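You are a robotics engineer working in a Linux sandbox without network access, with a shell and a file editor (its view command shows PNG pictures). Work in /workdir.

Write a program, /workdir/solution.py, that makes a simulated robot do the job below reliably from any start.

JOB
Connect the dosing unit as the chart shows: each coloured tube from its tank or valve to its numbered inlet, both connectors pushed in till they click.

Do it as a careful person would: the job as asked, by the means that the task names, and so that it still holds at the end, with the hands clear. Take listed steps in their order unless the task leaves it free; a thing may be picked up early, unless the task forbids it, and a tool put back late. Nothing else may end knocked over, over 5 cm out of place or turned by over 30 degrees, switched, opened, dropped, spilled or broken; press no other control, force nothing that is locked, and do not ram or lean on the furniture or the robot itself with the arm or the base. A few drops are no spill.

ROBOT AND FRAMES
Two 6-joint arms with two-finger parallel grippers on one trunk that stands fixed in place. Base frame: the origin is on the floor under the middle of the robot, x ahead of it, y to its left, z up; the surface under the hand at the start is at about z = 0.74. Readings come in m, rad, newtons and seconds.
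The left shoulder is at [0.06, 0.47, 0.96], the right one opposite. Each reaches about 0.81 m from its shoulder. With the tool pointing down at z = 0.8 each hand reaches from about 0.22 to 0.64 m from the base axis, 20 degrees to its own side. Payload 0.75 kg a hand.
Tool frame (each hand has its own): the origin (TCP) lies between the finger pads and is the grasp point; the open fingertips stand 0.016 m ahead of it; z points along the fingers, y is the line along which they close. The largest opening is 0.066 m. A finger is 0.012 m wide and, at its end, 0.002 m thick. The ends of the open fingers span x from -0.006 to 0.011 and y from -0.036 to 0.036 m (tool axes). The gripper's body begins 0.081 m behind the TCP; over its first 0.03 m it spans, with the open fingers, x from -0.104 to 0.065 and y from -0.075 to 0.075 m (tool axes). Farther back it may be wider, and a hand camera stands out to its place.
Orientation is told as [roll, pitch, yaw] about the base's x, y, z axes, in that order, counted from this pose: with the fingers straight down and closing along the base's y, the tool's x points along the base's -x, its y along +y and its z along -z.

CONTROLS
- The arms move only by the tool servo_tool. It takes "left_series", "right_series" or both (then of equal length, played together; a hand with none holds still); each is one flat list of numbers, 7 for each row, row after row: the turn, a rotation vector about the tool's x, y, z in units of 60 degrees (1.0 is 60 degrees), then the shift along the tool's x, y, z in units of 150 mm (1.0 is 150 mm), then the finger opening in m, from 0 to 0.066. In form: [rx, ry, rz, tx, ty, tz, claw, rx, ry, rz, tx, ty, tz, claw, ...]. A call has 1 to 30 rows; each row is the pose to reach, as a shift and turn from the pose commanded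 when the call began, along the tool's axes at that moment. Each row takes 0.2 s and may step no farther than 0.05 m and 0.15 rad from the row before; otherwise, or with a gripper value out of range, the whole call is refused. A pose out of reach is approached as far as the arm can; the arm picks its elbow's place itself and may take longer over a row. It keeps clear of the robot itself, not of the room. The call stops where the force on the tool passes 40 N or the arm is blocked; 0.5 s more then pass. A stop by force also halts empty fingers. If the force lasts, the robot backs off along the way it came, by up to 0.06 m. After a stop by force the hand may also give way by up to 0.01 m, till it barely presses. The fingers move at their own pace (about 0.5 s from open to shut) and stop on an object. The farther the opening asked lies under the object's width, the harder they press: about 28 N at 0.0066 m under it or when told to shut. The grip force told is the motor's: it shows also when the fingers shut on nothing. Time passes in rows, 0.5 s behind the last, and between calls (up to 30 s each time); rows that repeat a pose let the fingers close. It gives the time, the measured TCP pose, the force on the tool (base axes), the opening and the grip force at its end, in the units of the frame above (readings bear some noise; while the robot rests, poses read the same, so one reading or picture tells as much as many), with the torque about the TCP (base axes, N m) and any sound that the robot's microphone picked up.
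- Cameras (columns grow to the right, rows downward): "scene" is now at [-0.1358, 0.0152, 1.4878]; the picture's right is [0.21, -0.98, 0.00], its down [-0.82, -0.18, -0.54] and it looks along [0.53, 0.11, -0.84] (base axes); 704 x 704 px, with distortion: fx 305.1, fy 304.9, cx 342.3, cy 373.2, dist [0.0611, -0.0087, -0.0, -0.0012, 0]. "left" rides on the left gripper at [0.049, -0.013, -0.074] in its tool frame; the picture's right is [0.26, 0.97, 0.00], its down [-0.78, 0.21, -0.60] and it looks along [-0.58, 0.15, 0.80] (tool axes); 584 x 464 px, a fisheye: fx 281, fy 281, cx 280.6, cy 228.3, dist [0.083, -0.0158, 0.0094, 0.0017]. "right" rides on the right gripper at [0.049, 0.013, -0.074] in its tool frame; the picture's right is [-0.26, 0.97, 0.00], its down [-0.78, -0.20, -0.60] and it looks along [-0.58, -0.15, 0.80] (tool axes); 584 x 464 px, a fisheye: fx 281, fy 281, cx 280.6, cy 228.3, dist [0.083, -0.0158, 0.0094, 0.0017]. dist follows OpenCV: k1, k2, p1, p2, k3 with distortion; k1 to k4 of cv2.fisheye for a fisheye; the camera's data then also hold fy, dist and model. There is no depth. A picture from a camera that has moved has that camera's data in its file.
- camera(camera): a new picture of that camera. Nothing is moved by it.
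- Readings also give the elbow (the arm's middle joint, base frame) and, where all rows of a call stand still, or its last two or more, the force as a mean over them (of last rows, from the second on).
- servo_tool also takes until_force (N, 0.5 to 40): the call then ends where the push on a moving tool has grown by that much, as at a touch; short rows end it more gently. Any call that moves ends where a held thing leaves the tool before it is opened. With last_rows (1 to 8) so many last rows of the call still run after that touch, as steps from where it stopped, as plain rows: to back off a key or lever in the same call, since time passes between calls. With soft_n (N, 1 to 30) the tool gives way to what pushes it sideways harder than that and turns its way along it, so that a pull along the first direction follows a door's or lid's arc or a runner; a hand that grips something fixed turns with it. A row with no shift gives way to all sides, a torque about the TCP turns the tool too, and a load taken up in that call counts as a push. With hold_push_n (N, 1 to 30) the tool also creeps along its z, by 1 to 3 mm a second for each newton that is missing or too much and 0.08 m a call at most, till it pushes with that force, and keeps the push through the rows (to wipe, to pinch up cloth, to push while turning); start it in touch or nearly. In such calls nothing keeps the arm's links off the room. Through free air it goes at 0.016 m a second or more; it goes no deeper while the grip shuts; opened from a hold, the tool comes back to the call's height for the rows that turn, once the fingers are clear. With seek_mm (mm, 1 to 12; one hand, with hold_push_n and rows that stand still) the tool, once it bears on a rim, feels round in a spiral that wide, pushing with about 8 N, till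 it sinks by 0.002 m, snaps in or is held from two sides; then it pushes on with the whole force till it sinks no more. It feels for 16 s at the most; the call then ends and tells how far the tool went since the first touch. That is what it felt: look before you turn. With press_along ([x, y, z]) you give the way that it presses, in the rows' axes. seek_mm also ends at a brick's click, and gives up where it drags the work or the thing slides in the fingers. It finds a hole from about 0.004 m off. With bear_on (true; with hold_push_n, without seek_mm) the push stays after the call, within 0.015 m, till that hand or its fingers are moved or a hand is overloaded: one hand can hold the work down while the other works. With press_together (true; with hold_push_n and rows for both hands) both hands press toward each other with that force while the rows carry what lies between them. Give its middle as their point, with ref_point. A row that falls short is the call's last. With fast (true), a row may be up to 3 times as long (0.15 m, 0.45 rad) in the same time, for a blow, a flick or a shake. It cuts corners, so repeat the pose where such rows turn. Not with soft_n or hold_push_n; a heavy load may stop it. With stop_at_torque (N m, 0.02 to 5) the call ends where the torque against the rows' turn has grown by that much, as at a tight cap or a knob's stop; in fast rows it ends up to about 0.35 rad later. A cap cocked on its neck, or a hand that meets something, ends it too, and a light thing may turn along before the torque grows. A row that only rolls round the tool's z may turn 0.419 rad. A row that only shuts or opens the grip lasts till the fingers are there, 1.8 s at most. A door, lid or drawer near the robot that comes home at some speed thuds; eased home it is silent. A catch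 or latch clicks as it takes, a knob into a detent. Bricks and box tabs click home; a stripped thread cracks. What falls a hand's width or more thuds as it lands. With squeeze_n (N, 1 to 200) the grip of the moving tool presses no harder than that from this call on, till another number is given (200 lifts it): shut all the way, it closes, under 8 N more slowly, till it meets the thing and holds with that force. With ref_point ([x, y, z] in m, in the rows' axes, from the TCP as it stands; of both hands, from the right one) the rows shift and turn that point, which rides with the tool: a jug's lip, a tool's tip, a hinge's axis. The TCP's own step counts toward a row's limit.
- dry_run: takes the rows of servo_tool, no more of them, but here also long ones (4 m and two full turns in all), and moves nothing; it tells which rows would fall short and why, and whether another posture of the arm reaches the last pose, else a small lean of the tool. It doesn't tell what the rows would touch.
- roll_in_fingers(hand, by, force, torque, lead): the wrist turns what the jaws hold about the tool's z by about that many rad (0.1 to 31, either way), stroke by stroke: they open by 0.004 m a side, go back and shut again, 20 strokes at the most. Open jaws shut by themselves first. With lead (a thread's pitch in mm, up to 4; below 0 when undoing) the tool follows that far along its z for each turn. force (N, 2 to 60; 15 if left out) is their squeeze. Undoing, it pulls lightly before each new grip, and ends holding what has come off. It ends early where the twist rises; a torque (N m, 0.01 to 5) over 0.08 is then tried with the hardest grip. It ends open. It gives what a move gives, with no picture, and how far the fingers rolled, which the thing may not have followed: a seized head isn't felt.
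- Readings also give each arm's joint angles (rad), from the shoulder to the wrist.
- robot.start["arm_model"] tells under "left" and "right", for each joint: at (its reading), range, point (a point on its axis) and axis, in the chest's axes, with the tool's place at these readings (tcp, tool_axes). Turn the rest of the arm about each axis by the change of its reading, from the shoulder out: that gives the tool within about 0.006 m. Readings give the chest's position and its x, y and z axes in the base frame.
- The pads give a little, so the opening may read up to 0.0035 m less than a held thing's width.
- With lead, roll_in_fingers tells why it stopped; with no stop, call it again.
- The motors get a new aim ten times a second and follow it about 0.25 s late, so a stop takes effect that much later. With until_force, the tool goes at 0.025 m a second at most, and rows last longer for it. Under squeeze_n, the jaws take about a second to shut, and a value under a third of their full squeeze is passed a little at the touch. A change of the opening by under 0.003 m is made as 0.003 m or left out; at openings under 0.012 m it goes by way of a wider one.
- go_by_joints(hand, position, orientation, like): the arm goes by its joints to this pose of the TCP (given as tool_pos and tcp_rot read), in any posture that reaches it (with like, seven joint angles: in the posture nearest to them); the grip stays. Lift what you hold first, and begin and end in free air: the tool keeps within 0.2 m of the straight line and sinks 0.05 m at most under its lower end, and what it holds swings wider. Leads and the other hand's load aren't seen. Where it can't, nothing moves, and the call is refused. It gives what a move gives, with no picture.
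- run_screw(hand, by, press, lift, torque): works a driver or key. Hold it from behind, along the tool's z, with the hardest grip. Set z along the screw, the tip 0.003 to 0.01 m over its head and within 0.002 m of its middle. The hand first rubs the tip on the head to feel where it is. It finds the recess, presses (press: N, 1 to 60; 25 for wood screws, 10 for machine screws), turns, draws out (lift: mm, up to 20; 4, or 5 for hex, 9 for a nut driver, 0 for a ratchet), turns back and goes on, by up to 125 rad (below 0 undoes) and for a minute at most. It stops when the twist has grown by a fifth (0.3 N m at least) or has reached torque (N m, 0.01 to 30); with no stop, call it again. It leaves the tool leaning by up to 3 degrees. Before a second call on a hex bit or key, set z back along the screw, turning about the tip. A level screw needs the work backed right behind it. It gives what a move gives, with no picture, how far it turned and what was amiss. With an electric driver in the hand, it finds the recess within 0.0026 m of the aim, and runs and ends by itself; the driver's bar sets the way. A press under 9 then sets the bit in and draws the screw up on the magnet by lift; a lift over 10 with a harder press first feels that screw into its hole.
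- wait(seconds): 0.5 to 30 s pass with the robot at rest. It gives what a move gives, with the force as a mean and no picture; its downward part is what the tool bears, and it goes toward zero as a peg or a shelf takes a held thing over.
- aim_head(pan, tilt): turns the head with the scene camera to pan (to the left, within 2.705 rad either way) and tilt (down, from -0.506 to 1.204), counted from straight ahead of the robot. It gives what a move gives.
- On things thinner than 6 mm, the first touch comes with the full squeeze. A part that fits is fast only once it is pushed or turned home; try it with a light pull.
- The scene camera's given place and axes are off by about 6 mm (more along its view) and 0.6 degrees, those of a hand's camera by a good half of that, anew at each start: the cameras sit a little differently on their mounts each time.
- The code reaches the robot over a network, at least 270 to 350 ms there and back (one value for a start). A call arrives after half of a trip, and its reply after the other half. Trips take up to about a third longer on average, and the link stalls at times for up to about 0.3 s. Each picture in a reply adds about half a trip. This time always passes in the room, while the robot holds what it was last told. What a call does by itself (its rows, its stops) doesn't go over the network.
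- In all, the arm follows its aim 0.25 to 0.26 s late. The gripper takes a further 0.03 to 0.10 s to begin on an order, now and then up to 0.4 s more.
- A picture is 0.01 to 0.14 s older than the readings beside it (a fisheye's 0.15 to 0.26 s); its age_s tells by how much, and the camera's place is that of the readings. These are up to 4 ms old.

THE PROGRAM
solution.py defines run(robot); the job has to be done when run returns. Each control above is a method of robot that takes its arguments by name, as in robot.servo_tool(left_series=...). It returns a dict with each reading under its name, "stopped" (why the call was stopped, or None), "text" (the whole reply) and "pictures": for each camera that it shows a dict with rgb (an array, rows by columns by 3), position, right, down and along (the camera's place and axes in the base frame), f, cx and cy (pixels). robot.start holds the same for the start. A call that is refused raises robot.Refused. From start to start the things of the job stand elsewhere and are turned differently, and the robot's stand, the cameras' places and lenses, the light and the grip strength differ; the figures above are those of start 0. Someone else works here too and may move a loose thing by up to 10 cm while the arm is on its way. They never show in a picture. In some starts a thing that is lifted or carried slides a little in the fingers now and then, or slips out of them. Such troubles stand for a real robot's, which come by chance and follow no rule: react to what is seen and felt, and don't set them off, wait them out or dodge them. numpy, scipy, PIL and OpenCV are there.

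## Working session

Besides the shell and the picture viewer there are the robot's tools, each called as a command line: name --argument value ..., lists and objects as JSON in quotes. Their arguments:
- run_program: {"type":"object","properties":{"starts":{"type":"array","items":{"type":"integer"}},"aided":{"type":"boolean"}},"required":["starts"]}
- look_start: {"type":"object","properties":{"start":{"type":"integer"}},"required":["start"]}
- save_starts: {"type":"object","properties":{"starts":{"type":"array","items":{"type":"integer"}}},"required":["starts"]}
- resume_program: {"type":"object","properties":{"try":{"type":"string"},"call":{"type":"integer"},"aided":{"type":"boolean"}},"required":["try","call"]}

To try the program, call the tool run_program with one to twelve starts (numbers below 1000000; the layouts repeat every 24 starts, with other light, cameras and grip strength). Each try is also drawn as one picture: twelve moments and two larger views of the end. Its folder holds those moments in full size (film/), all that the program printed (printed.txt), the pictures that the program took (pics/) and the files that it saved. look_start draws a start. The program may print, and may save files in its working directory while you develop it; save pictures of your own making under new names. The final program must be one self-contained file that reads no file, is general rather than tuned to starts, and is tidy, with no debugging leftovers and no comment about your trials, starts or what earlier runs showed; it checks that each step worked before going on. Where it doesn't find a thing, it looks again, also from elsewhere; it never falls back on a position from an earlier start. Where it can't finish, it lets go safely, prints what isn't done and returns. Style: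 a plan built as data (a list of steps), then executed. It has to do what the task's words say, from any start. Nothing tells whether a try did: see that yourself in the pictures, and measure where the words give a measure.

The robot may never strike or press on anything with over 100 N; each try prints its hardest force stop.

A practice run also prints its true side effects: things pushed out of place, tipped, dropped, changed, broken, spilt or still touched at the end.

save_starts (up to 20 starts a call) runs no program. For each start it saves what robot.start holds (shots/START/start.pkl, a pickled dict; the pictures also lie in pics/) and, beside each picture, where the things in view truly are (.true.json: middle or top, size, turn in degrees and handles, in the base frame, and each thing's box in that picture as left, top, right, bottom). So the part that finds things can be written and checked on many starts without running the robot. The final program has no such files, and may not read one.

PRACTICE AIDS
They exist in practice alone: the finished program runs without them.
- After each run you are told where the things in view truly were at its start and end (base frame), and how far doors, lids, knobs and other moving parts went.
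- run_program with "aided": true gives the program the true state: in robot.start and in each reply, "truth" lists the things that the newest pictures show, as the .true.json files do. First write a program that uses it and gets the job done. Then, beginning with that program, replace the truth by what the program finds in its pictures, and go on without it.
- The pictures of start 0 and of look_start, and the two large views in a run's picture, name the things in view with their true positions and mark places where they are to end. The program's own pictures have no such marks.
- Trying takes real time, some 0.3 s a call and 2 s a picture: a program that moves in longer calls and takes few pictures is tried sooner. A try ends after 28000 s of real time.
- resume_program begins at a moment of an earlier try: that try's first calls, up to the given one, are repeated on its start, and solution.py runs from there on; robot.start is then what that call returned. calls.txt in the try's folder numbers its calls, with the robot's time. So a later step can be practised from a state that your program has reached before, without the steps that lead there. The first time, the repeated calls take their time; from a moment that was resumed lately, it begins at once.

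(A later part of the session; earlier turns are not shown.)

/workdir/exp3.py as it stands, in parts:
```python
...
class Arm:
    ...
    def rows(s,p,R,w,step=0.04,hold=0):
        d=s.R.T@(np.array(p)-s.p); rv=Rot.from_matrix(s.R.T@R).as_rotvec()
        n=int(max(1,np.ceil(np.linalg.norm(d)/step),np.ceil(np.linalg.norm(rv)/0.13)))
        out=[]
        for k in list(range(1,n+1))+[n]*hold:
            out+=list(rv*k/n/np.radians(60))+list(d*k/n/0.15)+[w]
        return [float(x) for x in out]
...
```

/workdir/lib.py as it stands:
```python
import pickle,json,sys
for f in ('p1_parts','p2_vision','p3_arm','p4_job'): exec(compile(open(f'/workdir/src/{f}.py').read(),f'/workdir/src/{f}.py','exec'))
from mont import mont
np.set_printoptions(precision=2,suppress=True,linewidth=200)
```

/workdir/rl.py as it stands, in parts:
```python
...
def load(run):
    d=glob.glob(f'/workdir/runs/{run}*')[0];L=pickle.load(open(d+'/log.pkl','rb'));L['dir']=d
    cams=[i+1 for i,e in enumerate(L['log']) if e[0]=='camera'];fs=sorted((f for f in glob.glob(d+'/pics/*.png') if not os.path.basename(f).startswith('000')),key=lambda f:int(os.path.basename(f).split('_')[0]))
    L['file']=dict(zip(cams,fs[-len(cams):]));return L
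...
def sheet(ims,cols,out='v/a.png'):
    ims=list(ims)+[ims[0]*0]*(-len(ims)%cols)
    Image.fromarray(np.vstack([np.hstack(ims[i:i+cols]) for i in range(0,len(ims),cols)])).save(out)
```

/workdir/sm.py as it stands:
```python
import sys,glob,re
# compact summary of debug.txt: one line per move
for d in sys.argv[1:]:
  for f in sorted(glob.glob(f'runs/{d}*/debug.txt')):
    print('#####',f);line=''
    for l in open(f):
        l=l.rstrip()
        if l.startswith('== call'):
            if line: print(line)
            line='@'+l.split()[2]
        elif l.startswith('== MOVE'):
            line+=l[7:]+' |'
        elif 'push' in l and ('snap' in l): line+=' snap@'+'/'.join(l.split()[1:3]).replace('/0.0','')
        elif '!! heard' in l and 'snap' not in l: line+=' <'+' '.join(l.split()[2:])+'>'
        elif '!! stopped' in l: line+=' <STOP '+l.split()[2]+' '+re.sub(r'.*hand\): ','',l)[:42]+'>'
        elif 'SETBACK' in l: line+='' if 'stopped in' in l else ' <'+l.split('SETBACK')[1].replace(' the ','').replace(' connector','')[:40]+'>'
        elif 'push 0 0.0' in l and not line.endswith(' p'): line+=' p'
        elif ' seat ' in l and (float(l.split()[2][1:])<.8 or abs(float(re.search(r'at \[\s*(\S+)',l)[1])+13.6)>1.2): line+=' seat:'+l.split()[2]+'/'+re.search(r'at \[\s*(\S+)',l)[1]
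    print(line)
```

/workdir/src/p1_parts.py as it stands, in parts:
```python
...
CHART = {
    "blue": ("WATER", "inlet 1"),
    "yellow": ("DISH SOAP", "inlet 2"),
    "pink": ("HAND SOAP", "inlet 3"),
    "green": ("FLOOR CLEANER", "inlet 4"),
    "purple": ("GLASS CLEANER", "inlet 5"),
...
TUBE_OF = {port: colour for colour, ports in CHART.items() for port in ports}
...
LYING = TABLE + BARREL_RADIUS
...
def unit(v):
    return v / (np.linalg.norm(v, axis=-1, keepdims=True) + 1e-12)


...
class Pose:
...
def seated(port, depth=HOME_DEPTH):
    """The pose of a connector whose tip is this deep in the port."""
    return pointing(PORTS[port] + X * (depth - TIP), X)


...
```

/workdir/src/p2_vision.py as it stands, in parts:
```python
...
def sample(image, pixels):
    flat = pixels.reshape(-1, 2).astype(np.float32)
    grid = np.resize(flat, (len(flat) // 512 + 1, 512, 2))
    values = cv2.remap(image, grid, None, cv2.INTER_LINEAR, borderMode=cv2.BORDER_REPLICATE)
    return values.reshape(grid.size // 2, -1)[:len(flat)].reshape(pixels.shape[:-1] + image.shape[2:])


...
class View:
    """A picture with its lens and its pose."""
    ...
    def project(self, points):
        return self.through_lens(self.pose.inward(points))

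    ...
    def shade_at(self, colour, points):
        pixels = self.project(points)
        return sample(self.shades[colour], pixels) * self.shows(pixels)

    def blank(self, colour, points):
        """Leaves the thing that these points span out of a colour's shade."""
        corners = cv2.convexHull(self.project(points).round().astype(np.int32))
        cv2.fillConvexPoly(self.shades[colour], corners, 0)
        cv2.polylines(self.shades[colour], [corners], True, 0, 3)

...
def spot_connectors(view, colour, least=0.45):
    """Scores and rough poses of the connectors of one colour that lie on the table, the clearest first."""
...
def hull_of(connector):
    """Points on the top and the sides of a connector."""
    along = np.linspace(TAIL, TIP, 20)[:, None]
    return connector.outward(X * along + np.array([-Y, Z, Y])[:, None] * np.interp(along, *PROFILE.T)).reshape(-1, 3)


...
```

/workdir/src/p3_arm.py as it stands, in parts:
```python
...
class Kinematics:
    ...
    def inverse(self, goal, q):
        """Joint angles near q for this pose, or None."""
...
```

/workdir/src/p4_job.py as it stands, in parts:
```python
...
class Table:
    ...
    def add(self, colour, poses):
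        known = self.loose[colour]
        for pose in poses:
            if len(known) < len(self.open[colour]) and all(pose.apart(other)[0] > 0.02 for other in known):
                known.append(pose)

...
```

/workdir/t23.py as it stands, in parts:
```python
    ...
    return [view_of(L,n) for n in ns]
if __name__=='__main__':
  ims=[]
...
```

run_program --starts '[25,26,28,30,31,34,35,36]' --aided true

```text
start 25: the program ran to its end; ended at 1014 s after 588 calls; force stops 0; side effects: none; picture: runs/022_start25/film.png
truly, at the start (base frame, m): green tube middle [0.336, -0.211, 0.745]; green connector middle [0.467, -0.215, 0.748], turned -104.0 degrees; green connector middle [0.453, -0.272, 0.748], turned -104.0 degrees; pink tube middle [0.307, 0.223, 0.743]; pink connector middle [0.44, 0.212, 0.748], turned -110.0 degrees; pink connector middle [0.415, 0.145, 0.748], turned -110.0 degrees; blue tube middle [0.263, 0.354, 0.743]; blue connector middle [0.394, 0.328, 0.748], turned -117.0 degrees; blue connector middle [0.361, 0.264, 0.748], turned -117.0 degrees; yellow tube middle [0.334, -0.125, 0.745]; yellow connector middle [0.454, -0.063, 0.748], turned -76.0 degrees; yellow connector middle [0.465, -0.135, 0.748], turned -80.0 degrees; purple tube middle [0.283, 0.057, 0.743]; purple connector middle [0.416, 0.068, 0.748], turned -101.0 degrees; purple connector middle [0.402, -0.003, 0.748], turned -101.0 degrees; cup peg middle [0.416, -0.431, 0.792], turned -90.0 degrees
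truly, at the end (base frame, m): green tube middle [0.396, -0.141, 0.759]; green connector middle [0.513, -0.037, 0.785], turned -90.0 degrees; green connector middle [0.513, -0.247, 0.786], turned -90.0 degrees; pink tube middle [0.4, 0.13, 0.763]; pink connector middle [0.513, 0.255, 0.786], turned -90.0 degrees; pink connector middle [0.513, 0.005, 0.786], turned -91.0 degrees; blue tube middle [0.399, 0.212, 0.764]; blue connector middle [0.513, 0.335, 0.786], turned -90.0 degrees; blue connector middle [0.513, 0.089, 0.786], turned -90.0 degrees; yellow tube middle [0.368, -0.137, 0.753]; yellow connector middle [0.464, -0.042, 0.748], turned -64.0 degrees; yellow connector middle [0.513, -0.16, 0.786], turned -90.0 degrees; purple tube middle [0.402, 0.049, 0.761]; purple connector middle [0.513, 0.168, 0.786], turned -90.0 degrees; purple connector middle [0.512, -0.079, 0.785], turned -91.0 degrees; cup peg middle [0.416, -0.431, 0.792], turned -90.0 degrees
Setback: the fingers do not hold the yellow connector.
Setback: the yellow connector is not where it was seen.
Setback: the yellow connector is not where it was seen.
Setback: the fingers do not hold the blue connector.
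Setback: the yellow connector is not where it was seen.
Setback: the yellow connector is not where it was seen.
Setback: the yellow connector is not where it was seen.
Setback: the yellow connector is not where it was seen.
Setback: the yellow connector is not where it was seen.
Not done: the yellow tube is not clicked into inlet 2.
END calls 588 t 1013.7 cpu 142.272433396

start 26: the program ran to its end; ended at 678 s after 457 calls; force stops 0; side effects: none; picture: runs/022_start26/film.png
truly, at the start (base frame, m): green tube middle [0.328, -0.411, 0.743]; green connector middle [0.445, -0.348, 0.748], turned -77.0 degrees; green connector middle [0.461, -0.419, 0.748], turned -77.0 degrees; pink tube middle [0.329, 0.061, 0.746]; pink connector middle [0.459, 0.075, 0.748], turned -100.0 degrees; pink connector middle [0.453, 0.007, 0.748], turned -100.0 degrees; blue tube middle [0.317, 0.172, 0.745]; blue connector middle [0.421, 0.267, 0.748], turned -62.0 degrees; blue connector middle [0.438, 0.197, 0.748], turned -57.0 degrees; yellow tube middle [0.327, -0.227, 0.743]; yellow connector middle [0.457, -0.198, 0.748], turned -93.0 degrees; yellow connector middle [0.453, -0.27, 0.748], turned -93.0 degrees; purple tube middle [0.295, -0.061, 0.743]; purple connector middle [0.428, -0.052, 0.748], turned -102.0 degrees; purple connector middle [0.413, -0.122, 0.748], turned -102.0 degrees; cup peg middle [0.416, -0.531, 0.792], turned -90.0 degrees
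truly, at the end (base frame, m): green tube middle [0.394, -0.241, 0.764]; green connector middle [0.513, -0.137, 0.786], turned -89.0 degrees; green connector middle [0.513, -0.347, 0.786], turned -90.0 degrees; pink tube middle [0.4, 0.028, 0.764]; pink connector middle [0.513, 0.155, 0.786], turned -90.0 degrees; pink connector middle [0.513, -0.095, 0.786], turned -90.0 degrees; blue tube middle [0.4, 0.111, 0.762]; blue connector middle [0.513, 0.235, 0.786], turned -90.0 degrees; blue connector middle [0.513, -0.011, 0.786], turned -91.0 degrees; yellow tube middle [0.394, -0.156, 0.763]; yellow connector middle [0.513, -0.053, 0.786], turned -90.0 degrees; yellow connector middle [0.513, -0.26, 0.786], turned -90.0 degrees; purple tube middle [0.4, -0.055, 0.763]; purple connector middle [0.513, 0.068, 0.786], turned -90.0 degrees; purple connector middle [0.513, -0.179, 0.786], turned -90.0 degrees; push cap middle [0.306, 0.43, 0.758], turned -90.0 degrees
Setback: the pink connector is not where it was seen.
Setback: the pink connector is not where it was seen.
END calls 457 t 677.2 cpu 29.084350258

start 28: the program ran to its end; ended at 814 s after 486 calls; force stops 1, the hardest at 40 N; side effects: none; picture: runs/022_start28/film.png
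truly, at the start (base frame, m): green tube middle [0.326, -0.393, 0.743]; green connector middle [0.414, -0.293, 0.748], turned -57.0 degrees; green connector middle [0.453, -0.353, 0.748], turned -57.0 degrees; pink tube middle [0.305, 0.075, 0.743]; pink connector middle [0.438, 0.082, 0.748], turned -103.0 degrees; pink connector middle [0.422, 0.011, 0.748], turned -103.0 degrees; blue tube middle [0.313, 0.251, 0.743]; blue connector middle [0.446, 0.261, 0.748], turned -102.0 degrees; blue connector middle [0.431, 0.19, 0.748], turned -102.0 degrees; yellow tube middle [0.312, -0.151, 0.745]; yellow connector middle [0.445, -0.164, 0.748], turned -111.0 degrees; yellow connector middle [0.418, -0.231, 0.748], turned -112.0 degrees; purple tube middle [0.324, -0.08, 0.745]; purple connector middle [0.449, -0.045, 0.748], turned -90.0 degrees; purple connector middle [0.454, -0.115, 0.749], turned -90.0 degrees
truly, at the end (base frame, m): green tube middle [0.394, -0.242, 0.763]; green connector middle [0.513, -0.137, 0.786], turned -90.0 degrees; green connector middle [0.513, -0.347, 0.786], turned -90.0 degrees; pink tube middle [0.403, 0.039, 0.781]; pink connector middle [0.512, 0.155, 0.786], turned -89.0 degrees; pink connector middle [0.455, -0.108, 0.749], turned -143.0 degrees; blue tube middle [0.4, 0.118, 0.762]; blue connector middle [0.513, 0.235, 0.786], turned -90.0 degrees; blue connector middle [0.512, -0.01, 0.786], turned -92.0 degrees; yellow tube middle [0.407, -0.151, 0.767]; yellow connector middle [0.481, -0.026, 0.751], turned -51.0 degrees; yellow connector middle [0.512, -0.26, 0.786], turned -91.0 degrees; purple tube middle [0.401, -0.055, 0.76]; purple connector middle [0.513, 0.068, 0.786], turned -90.0 degrees; purple connector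 middle [0.513, -0.179, 0.786], turned -90.0 degrees; push cap middle [0.306, 0.43, 0.758], turned -90.0 degrees
Setback: the fingers do not hold the green connector.
Setback: the right arm stopped in row 8 (right hand): the held thing left the tool.
Setback: the right arm stopped in row 7 (right hand): the force on the tool passed its limit at 40 N (the readings are from after the stop).
Stopped: the right arm stopped in row 2 (right hand): the held thing left the tool.
Not done: the pink tube is not clicked into inlet 3.
END calls 486 t 813.6 cpu 107.684371644

start 30: the program ran to its end; ended at 732 s after 468 calls; force stops 0; side effects: none; picture: runs/022_start30/film.png
truly, at the start (base frame, m): green tube middle [0.275, -0.238, 0.743]; green connector middle [0.4, -0.192, 0.748], turned -85.0 degrees; green connector middle [0.406, -0.264, 0.748], turned -85.0 degrees; pink tube middle [0.327, 0.226, 0.743]; pink connector middle [0.458, 0.203, 0.748], turned -116.0 degrees; pink connector middle [0.427, 0.138, 0.748], turned -116.0 degrees; blue tube middle [0.301, 0.386, 0.743]; blue connector middle [0.425, 0.338, 0.748], turned -127.0 degrees; blue connector middle [0.382, 0.28, 0.748], turned -127.0 degrees; yellow tube middle [0.31, -0.113, 0.743]; yellow connector middle [0.44, -0.084, 0.748], turned -93.0 degrees; yellow connector middle [0.436, -0.156, 0.748], turned -93.0 degrees; purple tube middle [0.321, 0.072, 0.743]; purple connector middle [0.453, 0.085, 0.748], turned -100.0 degrees; purple connector middle [0.44, 0.014, 0.748], turned -100.0 degrees; cup peg middle [0.416, -0.431, 0.792], turned -90.0 degrees
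truly, at the end (base frame, m): green tube middle [0.394, -0.14, 0.763]; green connector middle [0.513, -0.037, 0.786], turned -89.0 degrees; green connector middle [0.513, -0.247, 0.786], turned -91.0 degrees; pink tube middle [0.406, 0.111, 0.788]; pink connector middle [0.512, 0.255, 0.786], turned -90.0 degrees; pink connector middle [0.513, 0.005, 0.786], turned -90.0 degrees; blue tube middle [0.399, 0.213, 0.763]; blue connector middle [0.513, 0.335, 0.786], turned -90.0 degrees; blue connector middle [0.513, 0.089, 0.786], turned -91.0 degrees; yellow tube middle [0.394, -0.059, 0.765]; yellow connector middle [0.513, 0.047, 0.786], turned -90.0 degrees; yellow connector middle [0.513, -0.16, 0.786], turned -90.0 degrees; purple tube middle [0.401, 0.041, 0.762]; purple connector middle [0.513, 0.168, 0.786], turned -89.0 degrees; purple connector middle [0.513, -0.078, 0.786], turned -91.0 degrees; cup peg middle [0.416, -0.431, 0.792], turned -90.0 degrees
END calls 468 t 731.2 cpu 39.590126639

start 31: the program ran to its end; ended at 668 s after 450 calls; force stops 0; side effects: none; picture: runs/022_start31/film.png
truly, at the start (base frame, m): green tube middle [0.276, -0.192, 0.744]; green connector middle [0.407, -0.19, 0.749], turned -107.0 degrees; green connector middle [0.392, -0.268, 0.748], turned -109.0 degrees; pink tube middle [0.276, 0.203, 0.743]; pink connector middle [0.408, 0.18, 0.748], turned -115.0 degrees; pink connector middle [0.377, 0.115, 0.748], turned -115.0 degrees; blue tube middle [0.322, 0.313, 0.743]; blue connector middle [0.453, 0.337, 0.748], turned -95.0 degrees; blue connector middle [0.446, 0.265, 0.748], turned -95.0 degrees; yellow tube middle [0.33, -0.124, 0.745]; yellow connector middle [0.458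, -0.084, 0.748], turned -89.0 degrees; yellow connector middle [0.458, -0.159, 0.748], turned -89.0 degrees; purple tube middle [0.279, -0.006, 0.743]; purple connector middle [0.403, 0.041, 0.748], turned -85.0 degrees; purple connector middle [0.41, -0.031, 0.748], turned -85.0 degrees; cup peg middle [0.416, -0.431, 0.792], turned -90.0 degrees
truly, at the end (base frame, m): green tube middle [0.394, -0.14, 0.763]; green connector middle [0.513, -0.037, 0.786], turned -90.0 degrees; green connector middle [0.513, -0.247, 0.786], turned -90.0 degrees; pink tube middle [0.4, 0.131, 0.764]; pink connector middle [0.513, 0.255, 0.786], turned -90.0 degrees; pink connector middle [0.513, 0.006, 0.786], turned -91.0 degrees; blue tube middle [0.399, 0.212, 0.763]; blue connector middle [0.512, 0.335, 0.786], turned -90.0 degrees; blue connector middle [0.513, 0.089, 0.786], turned -90.0 degrees; yellow tube middle [0.394, -0.056, 0.765]; yellow connector middle [0.513, 0.047, 0.786], turned -90.0 degrees; yellow connector middle [0.513, -0.16, 0.786], turned -90.0 degrees; purple tube middle [0.4, 0.044, 0.763]; purple connector middle [0.513, 0.168, 0.786], turned -90.0 degrees; purple connector middle [0.513, -0.079, 0.786], turned -90.0 degrees; cup peg middle [0.416, -0.431, 0.792], turned -90.0 degrees
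Setback: the yellow connector is not where it was seen.
END calls 450 t 667.0 cpu 33.013779834

start 34: the program ran to its end; ended at 678 s after 463 calls; force stops 0; side effects: none; picture: runs/022_start34/film.png
truly, at the start (base frame, m): green tube middle [0.292, -0.332, 0.743]; green connector middle [0.423, -0.307, 0.748], turned -95.0 degrees; green connector middle [0.417, -0.378, 0.748], turned -95.0 degrees; pink tube middle [0.308, 0.055, 0.743]; pink connector middle [0.431, 0.106, 0.748], turned -83.0 degrees; pink connector middle [0.439, 0.034, 0.748], turned -83.0 degrees; blue tube middle [0.268, 0.159, 0.743]; blue connector middle [0.379, 0.232, 0.748], turned -73.0 degrees; blue connector middle [0.401, 0.163, 0.748], turned -73.0 degrees; yellow tube middle [0.274, -0.218, 0.743]; yellow connector middle [0.395, -0.182, 0.748], turned -90.0 degrees; yellow connector middle [0.409, -0.25, 0.748], turned -91.0 degrees; purple tube middle [0.294, -0.092, 0.743]; purple connector middle [0.413, -0.019, 0.748], turned -69.0 degrees; purple connector middle [0.419, -0.087, 0.748], turned -72.0 degrees; corner post middle [0.486, -0.531, 0.809], turned -90.0 degrees
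truly, at the end (base frame, m): green tube middle [0.394, -0.242, 0.764]; green connector middle [0.513, -0.137, 0.786], turned -89.0 degrees; green connector middle [0.513, -0.347, 0.786], turned -90.0 degrees; pink tube middle [0.404, 0.047, 0.764]; pink connector middle [0.513, 0.155, 0.786], turned -90.0 degrees; pink connector middle [0.513, -0.095, 0.786], turned -90.0 degrees; blue tube middle [0.404, 0.091, 0.768]; blue connector middle [0.513, 0.235, 0.786], turned -89.0 degrees; blue connector middle [0.513, -0.011, 0.786], turned -90.0 degrees; yellow tube middle [0.395, -0.153, 0.759]; yellow connector middle [0.513, -0.053, 0.786], turned -90.0 degrees; yellow connector middle [0.513, -0.26, 0.786], turned -90.0 degrees; purple tube middle [0.4, -0.053, 0.763]; purple connector middle [0.513, 0.068, 0.786], turned -90.0 degrees; purple connector middle [0.513, -0.179, 0.786], turned -91.0 degrees; push cap middle [0.306, 0.43, 0.758], turned -90.0 degrees
END calls 463 t 677.7 cpu 32.826200771

start 35: the program ran to its end; ended at 556 s after 387 calls; force stops 0; side effects: none; picture: runs/022_start35/film.png
truly, at the start (base frame, m): green tube middle [0.308, -0.174, 0.743]; green connector middle [0.441, -0.167, 0.748], turned -102.0 degrees; green connector middle [0.425, -0.237, 0.748], turned -102.0 degrees; pink tube middle [0.3, 0.25, 0.746]; pink connector middle [0.425, 0.244, 0.748], turned -111.0 degrees; pink connector middle [0.415, 0.17, 0.748], turned -110.0 degrees; blue tube middle [0.301, 0.359, 0.745]; blue connector middle [0.425, 0.416, 0.748], turned -79.0 degrees; blue connector middle [0.429, 0.348, 0.748], turned -80.0 degrees; yellow tube middle [0.275, -0.015, 0.743]; yellow connector middle [0.407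, -0.006, 0.748], turned -102.0 degrees; yellow connector middle [0.393, -0.076, 0.748], turned -102.0 degrees; purple tube middle [0.332, 0.122, 0.743]; purple connector middle [0.464, 0.114, 0.748], turned -109.0 degrees; purple connector middle [0.441, 0.046, 0.748], turned -109.0 degrees; return spring middle [0.386, 0.56, 0.751], turned -90.0 degrees
truly, at the end (base frame, m): green tube middle [0.394, -0.093, 0.762]; green connector middle [0.513, 0.012, 0.786], turned -89.0 degrees; green connector middle [0.513, -0.197, 0.786], turned -90.0 degrees; pink tube middle [0.4, 0.179, 0.764]; pink connector middle [0.513, 0.305, 0.786], turned -90.0 degrees; pink connector middle [0.513, 0.055, 0.786], turned -91.0 degrees; blue tube middle [0.4, 0.256, 0.764]; blue connector middle [0.513, 0.385, 0.786], turned -89.0 degrees; blue connector middle [0.513, 0.139, 0.786], turned -90.0 degrees; yellow tube middle [0.394, -0.007, 0.762]; yellow connector middle [0.513, 0.097, 0.786], turned -90.0 degrees; yellow connector middle [0.513, -0.11, 0.786], turned -90.0 degrees; purple tube middle [0.4, 0.093, 0.764]; purple connector middle [0.513, 0.218, 0.786], turned -90.0 degrees; purple connector middle [0.513, -0.029, 0.786], turned -90.0 degrees; cup peg middle [0.416, -0.381, 0.792], turned -90.0 degrees
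END calls 387 t 555.5 cpu 22.953132835

start 36: the program ran to its end; ended at 618 s after 436 calls; force stops 0; side effects: none; picture: runs/022_start36/film.png
truly, at the start (base frame, m): green tube middle [0.312, -0.307, 0.743]; green connector middle [0.43, -0.245, 0.748], turned -78.0 degrees; green connector middle [0.445, -0.315, 0.748], turned -78.0 degrees; pink tube middle [0.3, 0.145, 0.745]; pink connector middle [0.433, 0.183, 0.748], turned -90.0 degrees; pink connector middle [0.424, 0.109, 0.748], turned -89.0 degrees; blue tube middle [0.309, 0.317, 0.743]; blue connector middle [0.436, 0.36, 0.748], turned -87.0 degrees; blue connector middle [0.439, 0.288, 0.748], turned -87.0 degrees; yellow tube middle [0.323, -0.157, 0.743]; yellow connector middle [0.434, -0.084, 0.748], turned -72.0 degrees; yellow connector middle [0.456, -0.152, 0.748], turned -72.0 degrees; purple tube middle [0.283, 0.048, 0.745]; purple connector middle [0.406, 0.07, 0.749], turned -97.0 degrees; purple connector middle [0.415, 0.001, 0.748], turned -95.0 degrees; cup peg middle [0.416, -0.431, 0.792], turned -90.0 degrees
truly, at the end (base frame, m): green tube middle [0.395, -0.138, 0.763]; green connector middle [0.513, -0.037, 0.786], turned -89.0 degrees; green connector middle [0.513, -0.247, 0.786], turned -90.0 degrees; pink tube middle [0.414, 0.148, 0.764]; pink connector middle [0.513, 0.255, 0.786], turned -89.0 degrees; pink connector middle [0.513, 0.005, 0.786], turned -91.0 degrees; blue tube middle [0.4, 0.215, 0.761]; blue connector middle [0.513, 0.335, 0.786], turned -90.0 degrees; blue connector middle [0.513, 0.089, 0.786], turned -90.0 degrees; yellow tube middle [0.427, -0.004, 0.772]; yellow connector middle [0.512, 0.047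, 0.786], turned -90.0 degrees; yellow connector middle [0.513, -0.159, 0.786], turned -92.0 degrees; purple tube middle [0.409, 0.046, 0.766]; purple connector middle [0.512, 0.168, 0.786], turned -88.0 degrees; purple connector middle [0.513, -0.079, 0.786], turned -90.0 degrees; cup peg middle [0.416, -0.431, 0.792], turned -90.0 degrees
END calls 436 t 617.1 cpu 25.910464172
```

```bash
cd /workdir && python sm.py 022_start25 022_start28 | sed 's/ seat:q0.00\/-13.1//'; cat scenes.py
```

```text
##### runs/022_start25/debug.txt
@27 gre(-72,-277,-12) FLOOR r P18 L0/0 c0.1 k0.0 | p snap@16
@61 gre(-44,-214,-22) i4 r P18 L0/10 c0.4 k0.0 | p snap@14
@93 blu(-132,322,-24) WATER l P12 L10/0 c1.4 k0.2 | p snap@21/2.0
@131 yel(-53,-136,12) DISH  r P18 L-20/0 c1.3 k0.0 | p snap@14
@164 pur(-122,-8,-12) i5 r P24 L0/0 c0.2 k0.0 | p snap@14
@197 pin(-109,139,-22) i3 l P24 L10/-10 c0.9 k0.0 | p snap@14
@229 pur(-105,64,34) GLASS l P18 L-10/0 c0.4 k0.0 | p snap@18
@266 yel(-269,410,-3) i2 l P24 L10/0 c1.1 k0.0 | <fingers do not holdyellow>
@284 yel(-269,409,-3) i2 l P18 L20/0 c1.8 k0.0 | < RETHINK>
@290 yel(-288,401,20) i2 l P18 L0/0 c0.5 k0.0 | <yellow is not where it was seen>
@299 yel(-268,410,-1) i2 l P30 L20/0 c2.3 k0.0 | <yellow is not where it was seen>
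@308 blu(-152,249,-47) i1 l P12 L20/0 c1.7 k0.0 | <fingers do not holdblue>
@326 yel(-211,408,-174) i2 l P12 L-10/-10 c2.2 k0.3 | < RETHINK>
@332 yel(-187,414,0) i2 l P12 L10/-10 c1.9 k0.0 | <yellow is not where it was seen>
@346 blu(-149,232,-59) i1 l P18 L-10/0 c1.6 k0.9 | p snap@16
@379 pin(-81,201,48) HAND  l P18 L-10/0 c0.4 k0.0 | p snap@18/1.0
@415 yel(-61,-62,8) i2 r P12 L0/0 c9.0 k3.8 CAGED TO(-91,-30) | <yellow is not where it was seen>
@428 yel(-109,-65,24) i2 r P18 L0/0 c7.9 k3.4 CAGED TO(-109,-97) | <yellow is not where it was seen>
@464 seat:q1.00/-14.9
@491 yel(-58,-47,24) i2 r P12 L0/0 c9.8 k3.8 CAGED TO(-88,-25) | <yellow is not where it was seen>
@499 yel(-190,-98,14) i2 l P18 L-20/0 c3.6 k0.0 | <yellow is not where it was seen>
@534 seat:q1.00/-14.9
@587
##### runs/022_start28/debug.txt
@27 yel(-105,-136,-24) DISH  r P18 L0/0 c0.1 k0.0 | p snap@14
@61 pin(-85,175,-12) HAND  l P18 L0/0 c0.1 k0.0 | p snap@14
@93 pur(-73,50,1) GLASS l P24 L-20/0 c1.4 k0.0 | p snap@16
@126 blu(-79,354,-12) WATER l P18 L10/0 c1.2 k0.8 | p snap@16
@159 gre(-73,-258,32) FLOOR r P12 L-20/0 c1.9 k0.0 | p snap@14
@191 pur(-22,-17,0) i5 r P24 L-20/0 c3.5 k1.9 | p snap@16
@229 blu(-65,253,-11) i1 l P12 L0/0 c6.1 k3.0 CAGED TO(-95,221) |
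@245 blu(-92,209,-32) i1 l P18 L0/-20 c1.2 k0.0 | p snap@18
@280 gre(-88,-162,20) i4 r P12 L-10/-10 c5.7 k3.1 CAGED TO(-88,-117) |
@296 yel(-24,-4,3) i2 r P18 L10/0 c0.4 k0.0 | p snap@14
@328 gre(-83,-109,34) i4 r P18 L-20/0 c1.3 k0.0 | <fingers do not holdgreen>
@346 gre(-65,-132,24) i4 r P12 L-10/0 c2.1 k1.1 | <STOP 357 the held thing left the tool; the commande>
@363 gre(-89,-95,29) i4 r P24 L-20/0 c2.4 k0.2 | p snap@18
@425 seat:q1.00/-15.1
@451 pin(-18,18,-26) i3 r P30 L0/0 c7.5 k3.5 COLLAR CAGED TO(-60,6) | <STOP 464 the force on the tool passed its limit at >
@471 pin(-21,19,-24) i3 r P30 L0/0 c7.0 k3.4 COLLAR CAGED TO(-60,-2) | <STOP 484 the held thing left the tool; the commande> <484 pop>
from rl import *
import sys
# scenes.py run call call ... : rectified top view of the scene pictures at these calls
L=load(sys.argv[1]);sc=[i+1 for i,e in enumerate(L['log']) if e[0]=='camera' and e[1]['camera']=='scene']
base=Pose(*list(L['snaps'].values())[0]['base'][1:]);ims=[]
for n in map(int,sys.argv[2:]):
    n=min(sc,key=lambda k:abs(k-n));v=view_of(L,n);v.pose=base@v.told
    x,y=np.meshgrid(np.arange(.06,-.30,-.001),np.arange(.44,-.40,-.001),indexing='ij')
    im=sample(v.rgb,v.project(np.stack([x,y,np.full_like(x,-.02)],-1)));im=(255*(im/255)**.8).astype(np.uint8);cv2.putText(im,str(n),(5,20),0,.7,(255,255,0),2);ims.append(im)
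sheet(ims,2)
```

```bash
cd /workdir && python scenes.py 022_start25 93 131 164 197 229 266 415 491 && cp v/a.png v/b.png && python scenes.py 022_start28 27 126 191 229 296 328 363 451; grep '== call' runs/022_start25/debug.txt | cut -c1-200 | head -9;  grep '== call' runs/022_start28/debug.txt | cut -c1-200
```

```text
== call 27 t 44 loose bl(-132,322,-24) bl(-165,258,-24) ye(-69,-67,12) ye(-58,-139,12) pi(-109,139,-23) pi(-84,207,-22) gr(-57,-219,-12) gr(-72,-277,-12) pu(-109,62,-12) pu(-122,-7,-12)
== call 61 t 93 loose bl(-132,322,-24) bl(-164,258,-24) ye(-54,-137,12) ye(-220,-189,-9) pi(-84,207,-22) pi(-109,139,-22) gr(-44,-214,-22) pu(-109,62,-12) pu(-122,-7,-12)
== call 93 t 142 loose bl(-132,322,-24) bl(-165,258,-23) ye(-53,-137,12) ye(-69,-69,12) pi(-84,207,-22) pi(-109,139,-23) pu(-109,62,-12) pu(-122,-7,-12)
== call 131 t 202 loose bl(-152,249,-42) ye(-53,-136,12) ye(-69,-69,11) pi(-109,139,-23) pi(-84,206,-18) pu(-109,62,-12) pu(-122,-7,-12)
== call 164 t 251 loose bl(-152,249,-42) ye(-268,410,-1) pi(-110,139,-23) pi(-84,206,-18) pu(-109,62,-12) pu(-122,-8,-12)
== call 197 t 304 loose bl(-152,250,-42) ye(-268,410,-2) pi(-109,139,-22) pi(-84,206,-18) pu(-105,64,34)
== call 229 t 352 loose bl(-152,249,-46) ye(-269,410,-3) pi(-80,203,36) pu(-105,64,34)
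== call 266 t 405 loose bl(-152,249,-46) ye(-269,410,-3) pi(-81,201,48)
== call 284 t 430 loose bl(-152,249,-46) ye(-269,409,-3) pi(-81,201,48)
== call 27 t 44 loose bl(-79,354,-12) bl(-94,284,-12) ye(-78,-69,-24) ye(-105,-136,-24) pi(-101,105,-12) pi(-85,175,-12) gr(-73,-258,32) gr(-113,-198,32) pu(-73,50,0) pu(-69,-19,0)
== call 61 t 93 loose bl(-79,354,-12) bl(-94,284,-12) ye(-59,-46,2) pi(-85,175,-12) pi(-101,105,-12) gr(-73,-258,32) gr(-113,-199,28) pu(-73,50,0) pu(-65,-22,12)
== call 93 t 139 loose bl(-93,284,-12) bl(-79,354,-12) ye(-59,-46,2) pi(-100,104,-34) gr(-73,-258,32) gr(-113,-198,28) pu(-73,50,1) pu(-65,-22,12)
== call 126 t 189 loose bl(-93,284,-12) bl(-79,354,-12) ye(-25,-41,-12) pi(-200,5,-55) gr(-73,-258,32) gr(-113,-198,33) pu(-22,-18,0)
== call 159 t 235 loose bl(-64,252,-11) ye(-25,-41,-12) pi(-28,259,-12) gr(-73,-258,32) gr(-113,-198,32) pu(-22,-17,0)
== call 191 t 282 loose bl(-65,253,-11) ye(-25,-42,-12) pi(-200,285,19) gr(-92,-169,29) pu(-22,-17,0)
== call 229 t 336 loose bl(-65,253,-11) ye(-46,8,48) pi(-28,258,-12) gr(-89,-163,21)
== call 245 t 369 loose bl(-92,209,-32) ye(-46,8,48) pi(-26,254,36) gr(-89,-163,21)
== call 280 t 423 loose ye(-30,-6,24) pi(-37,161,-117) gr(-88,-162,20)
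== call 296 t 453 loose ye(-24,-4,3) pi(-34,164,-113) gr(-85,-110,28)
== call 328 t 500 loose pi(-17,17,-22) gr(-83,-109,34)
== call 346 t 528 loose pi(-15,17,-19) gr(-65,-132,24)
== call 363 t 559 loose pi(-15,17,-19) gr(-89,-95,29)
== call 425 t 706 loose pi(-18,18,-27)
== call 451 t 750 loose pi(-18,18,-26)
== call 471 t 785 loose pi(-21,19,-24)
```

View /workdir/v/b.png

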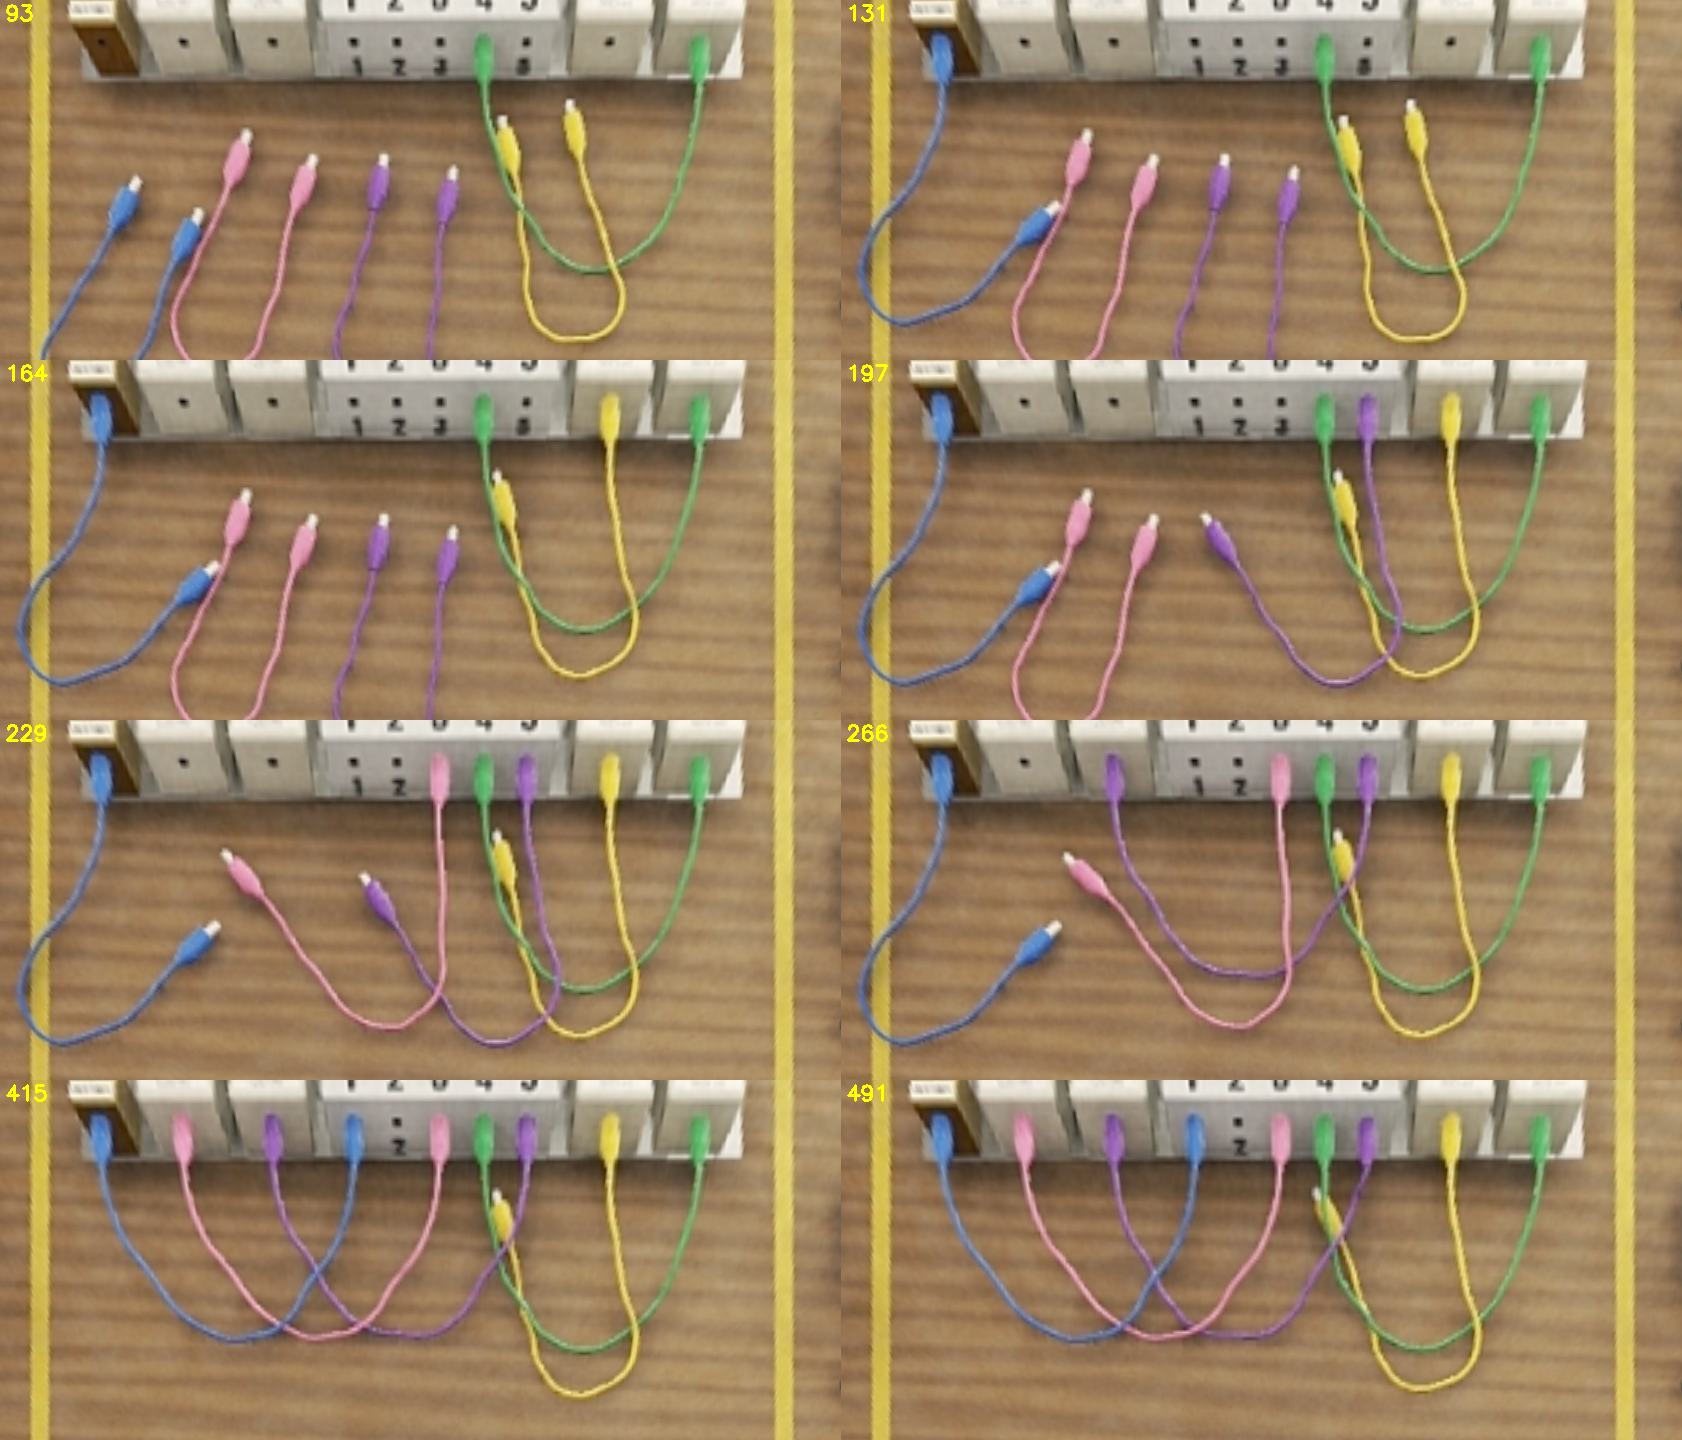

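View /workdir/v/a.png

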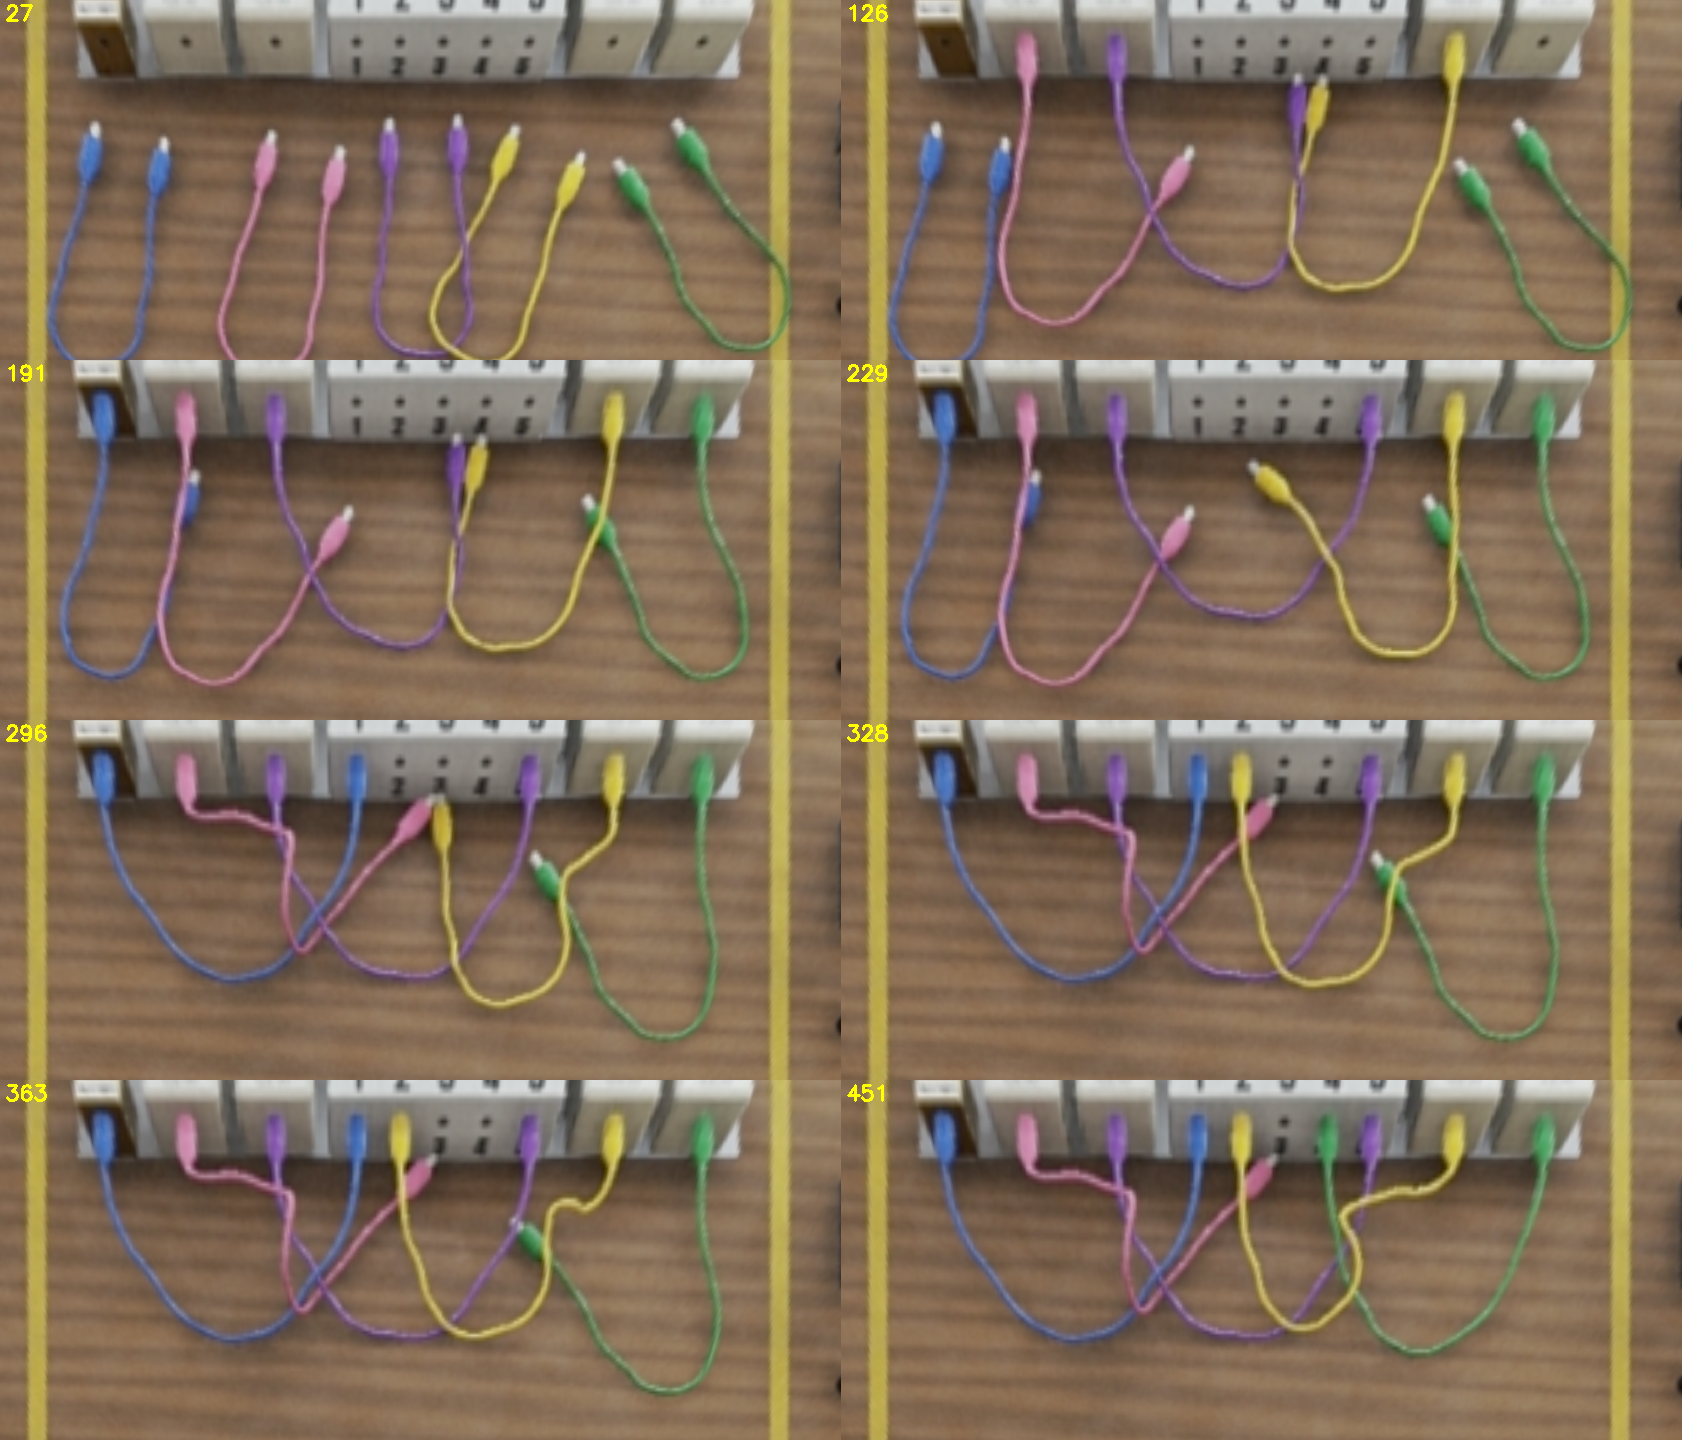

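```bash
cd /workdir
cat > mkbench.py <<'E'
from rl import *
B=[]
for d in sorted(glob.glob('runs/01[89]_*')+glob.glob('runs/0[2-9]*')):
    run=os.path.basename(d)
    if not os.path.exists(d+'/log.pkl') or run[:3] in('019','020'): continue
    L=load(run)
    if not L.get('snaps') or not L['start'].get('truth'): continue
    last=None
    for n,S in L['snaps'].items():
        ks=[i+1 for i,e in enumerate(L['log']) if e[0]=='camera' and e[1]['camera']=='scene' and i+1>n]
        if not ks: continue
        k=ks[0];e=L['log'][k-1][2];base=Pose(*S['base'][1:]);y=base.inverse().pos[1]
        O=np.array([.5259,min((.005,.055,-.095),key=lambda v:abs(v-y)),.786])
        T=[(t['name'].split()[0],np.array(t['centre'])-O,t['yaw'],t['tilt']) for t in e['truth'] if t['name'].endswith('connector')]
        T=[t for t in T if not(t[1][0]>-.03 and abs(t[1][2])<.004)]
        sig=[(t[0],*(t[1]*200).round()) for t in T]
        if sig==last or not T: continue
        last=sig;p=dict(e['pictures']['scene']);p['rgb']=np.array(Image.open(L['file'][k]).convert('RGB'))
        B.append(dict(run=run,k=k,pic=p,base=(base.pos,base.rot),T=T,filled=S['filled']))
pickle.dump(B,open('bench.pkl','wb'));print(len(B),sum(len(b['T']) for b in B))
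E
python mkbench.py
cat > bench.py <<'E'
from rl import *
import sys,time
from multiprocessing import Pool
B=pickle.load(open('bench.pkl','rb'))
def bview(b):
    v=View(b['pic']);v.pose=Pose(*b['base'])@v.told;return v
def one(i):
    b=B[i];v=bview(b);rows=[]
    for port,d in b['filled'].items(): v.blank(TUBE_OF[port],hull_of(seated(port,d)))
    for c in CHART:
        T=[t for t in b['T'] if t[0]==c]
        if not T: continue
        S=spot_connectors(v,c,0.1);used=set();ts=[]
        for t in T:
            ray=unit(t[1]-v.pose.pos);P=t[1]+ray*(LYING-t[1][2])/ray[2]
            m=[j for j,(s,p) in enumerate(S) if np.linalg.norm(p.pos-P)<.014]
            if m:
                s,p=S[m[0]];used.add(m[0]);h=np.degrees(np.arctan2(p.rot[1,0],p.rot[0,0]));ts.append((s,np.linalg.norm(p.pos-P)*1e3,(h-t[2])%180-90,P))
            else: ts.append((0,99,0,P))
        F=[(s,p.pos) for j,(s,p) in enumerate(S) if j not in used]
        rows.append((i,c,ts,max(F,key=lambda f:f[0]) if F else (0,np.zeros(3))))
    return rows
if __name__=='__main__':
    t0=time.time();R=sum(Pool(4).map(one,range(len(B))),[]);bad=[]
    for c in CHART:
        A=np.array([t[:3] for r in R if r[1]==c for t in r[2]]);F=np.array([r[3][0] for r in R if r[1]==c]);ok=A[:,1]<99
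        print(c,len(A),'true pct 1/5/50',np.percentile(A[:,0],[1,5,50]),'false 50/95/100',np.percentile(F,[50,95,100]),'pos 50/95',np.percentile(A[ok,1],[50,95]),'yaw',np.percentile(abs(A[ok,2]),[50,95]))
    for i,c,ts,f in R:
        for t in ts:
            if t[0]<max(.45,f[0]+.03) or abs(t[2])>25: bad.append((i,c,t,f))
    print(len(bad),'bad; outranked',sum(t[0]<=f[0] for i,c,t,f in bad),'%.0fs'%(time.time()-t0));ims=[];seen=set()
    for i,c,t,f in bad:
        key=(B[i]['run'],c,*(t[3]*50).round())
        if key in seen: continue
        seen.add(key);v=bview(B[i]);col=[]
        for P,lab in((t[3],'%d %s %.2f %d'%(i,c[:2],t[0],t[2])),(f[1],'F %.2f'%f[0])):
            x,y=np.meshgrid(np.arange(.06,-.06,-.001),np.arange(.06,-.06,-.001),indexing='ij');g=P+np.stack([x,y,0*x],-1)
            im=np.hstack([sample(v.rgb,v.project(g)),np.stack([v.shade_at(c,g)]*2+[v.shade_at('white',g)],-1)*255]).astype(np.uint8);cv2.putText(im,lab,(2,12),0,.45,(255,255,255),1);col.append(im)
        ims.append(np.hstack(col))
    print(len(ims))
    if ims: sheet(ims[:33],3)
E
nproc; python bench.py
```

```text
207 1052
2
blue 199 true pct 1/5/50 [0.68 0.94 0.98] false 50/95/100 [0.5  0.56 0.57] pos 50/95 [1.2 3.4] yaw [1.32 4.  ]
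yellow 230 true pct 1/5/50 [0.12 0.47 0.84] false 50/95/100 [0.46 0.83 0.88] pos 50/95 [3.12 7.73] yaw [2.24 7.72]
pink 216 true pct 1/5/50 [0.   0.48 0.95] false 50/95/100 [0.51 0.64 0.75] pos 50/95 [1.95 4.37] yaw [2.32 6.61]
green 192 true pct 1/5/50 [0.   0.75 0.98] false 50/95/100 [0.42 0.51 0.53] pos 50/95 [1.04 3.  ] yaw [1.86 4.15]
purple 215 true pct 1/5/50 [0.67 0.81 0.96] false 50/95/100 [0.43 0.55 0.64] pos 50/95 [1.51 3.46] yaw [1.38 5.  ]
54 bad; outranked 44 59s
18
```

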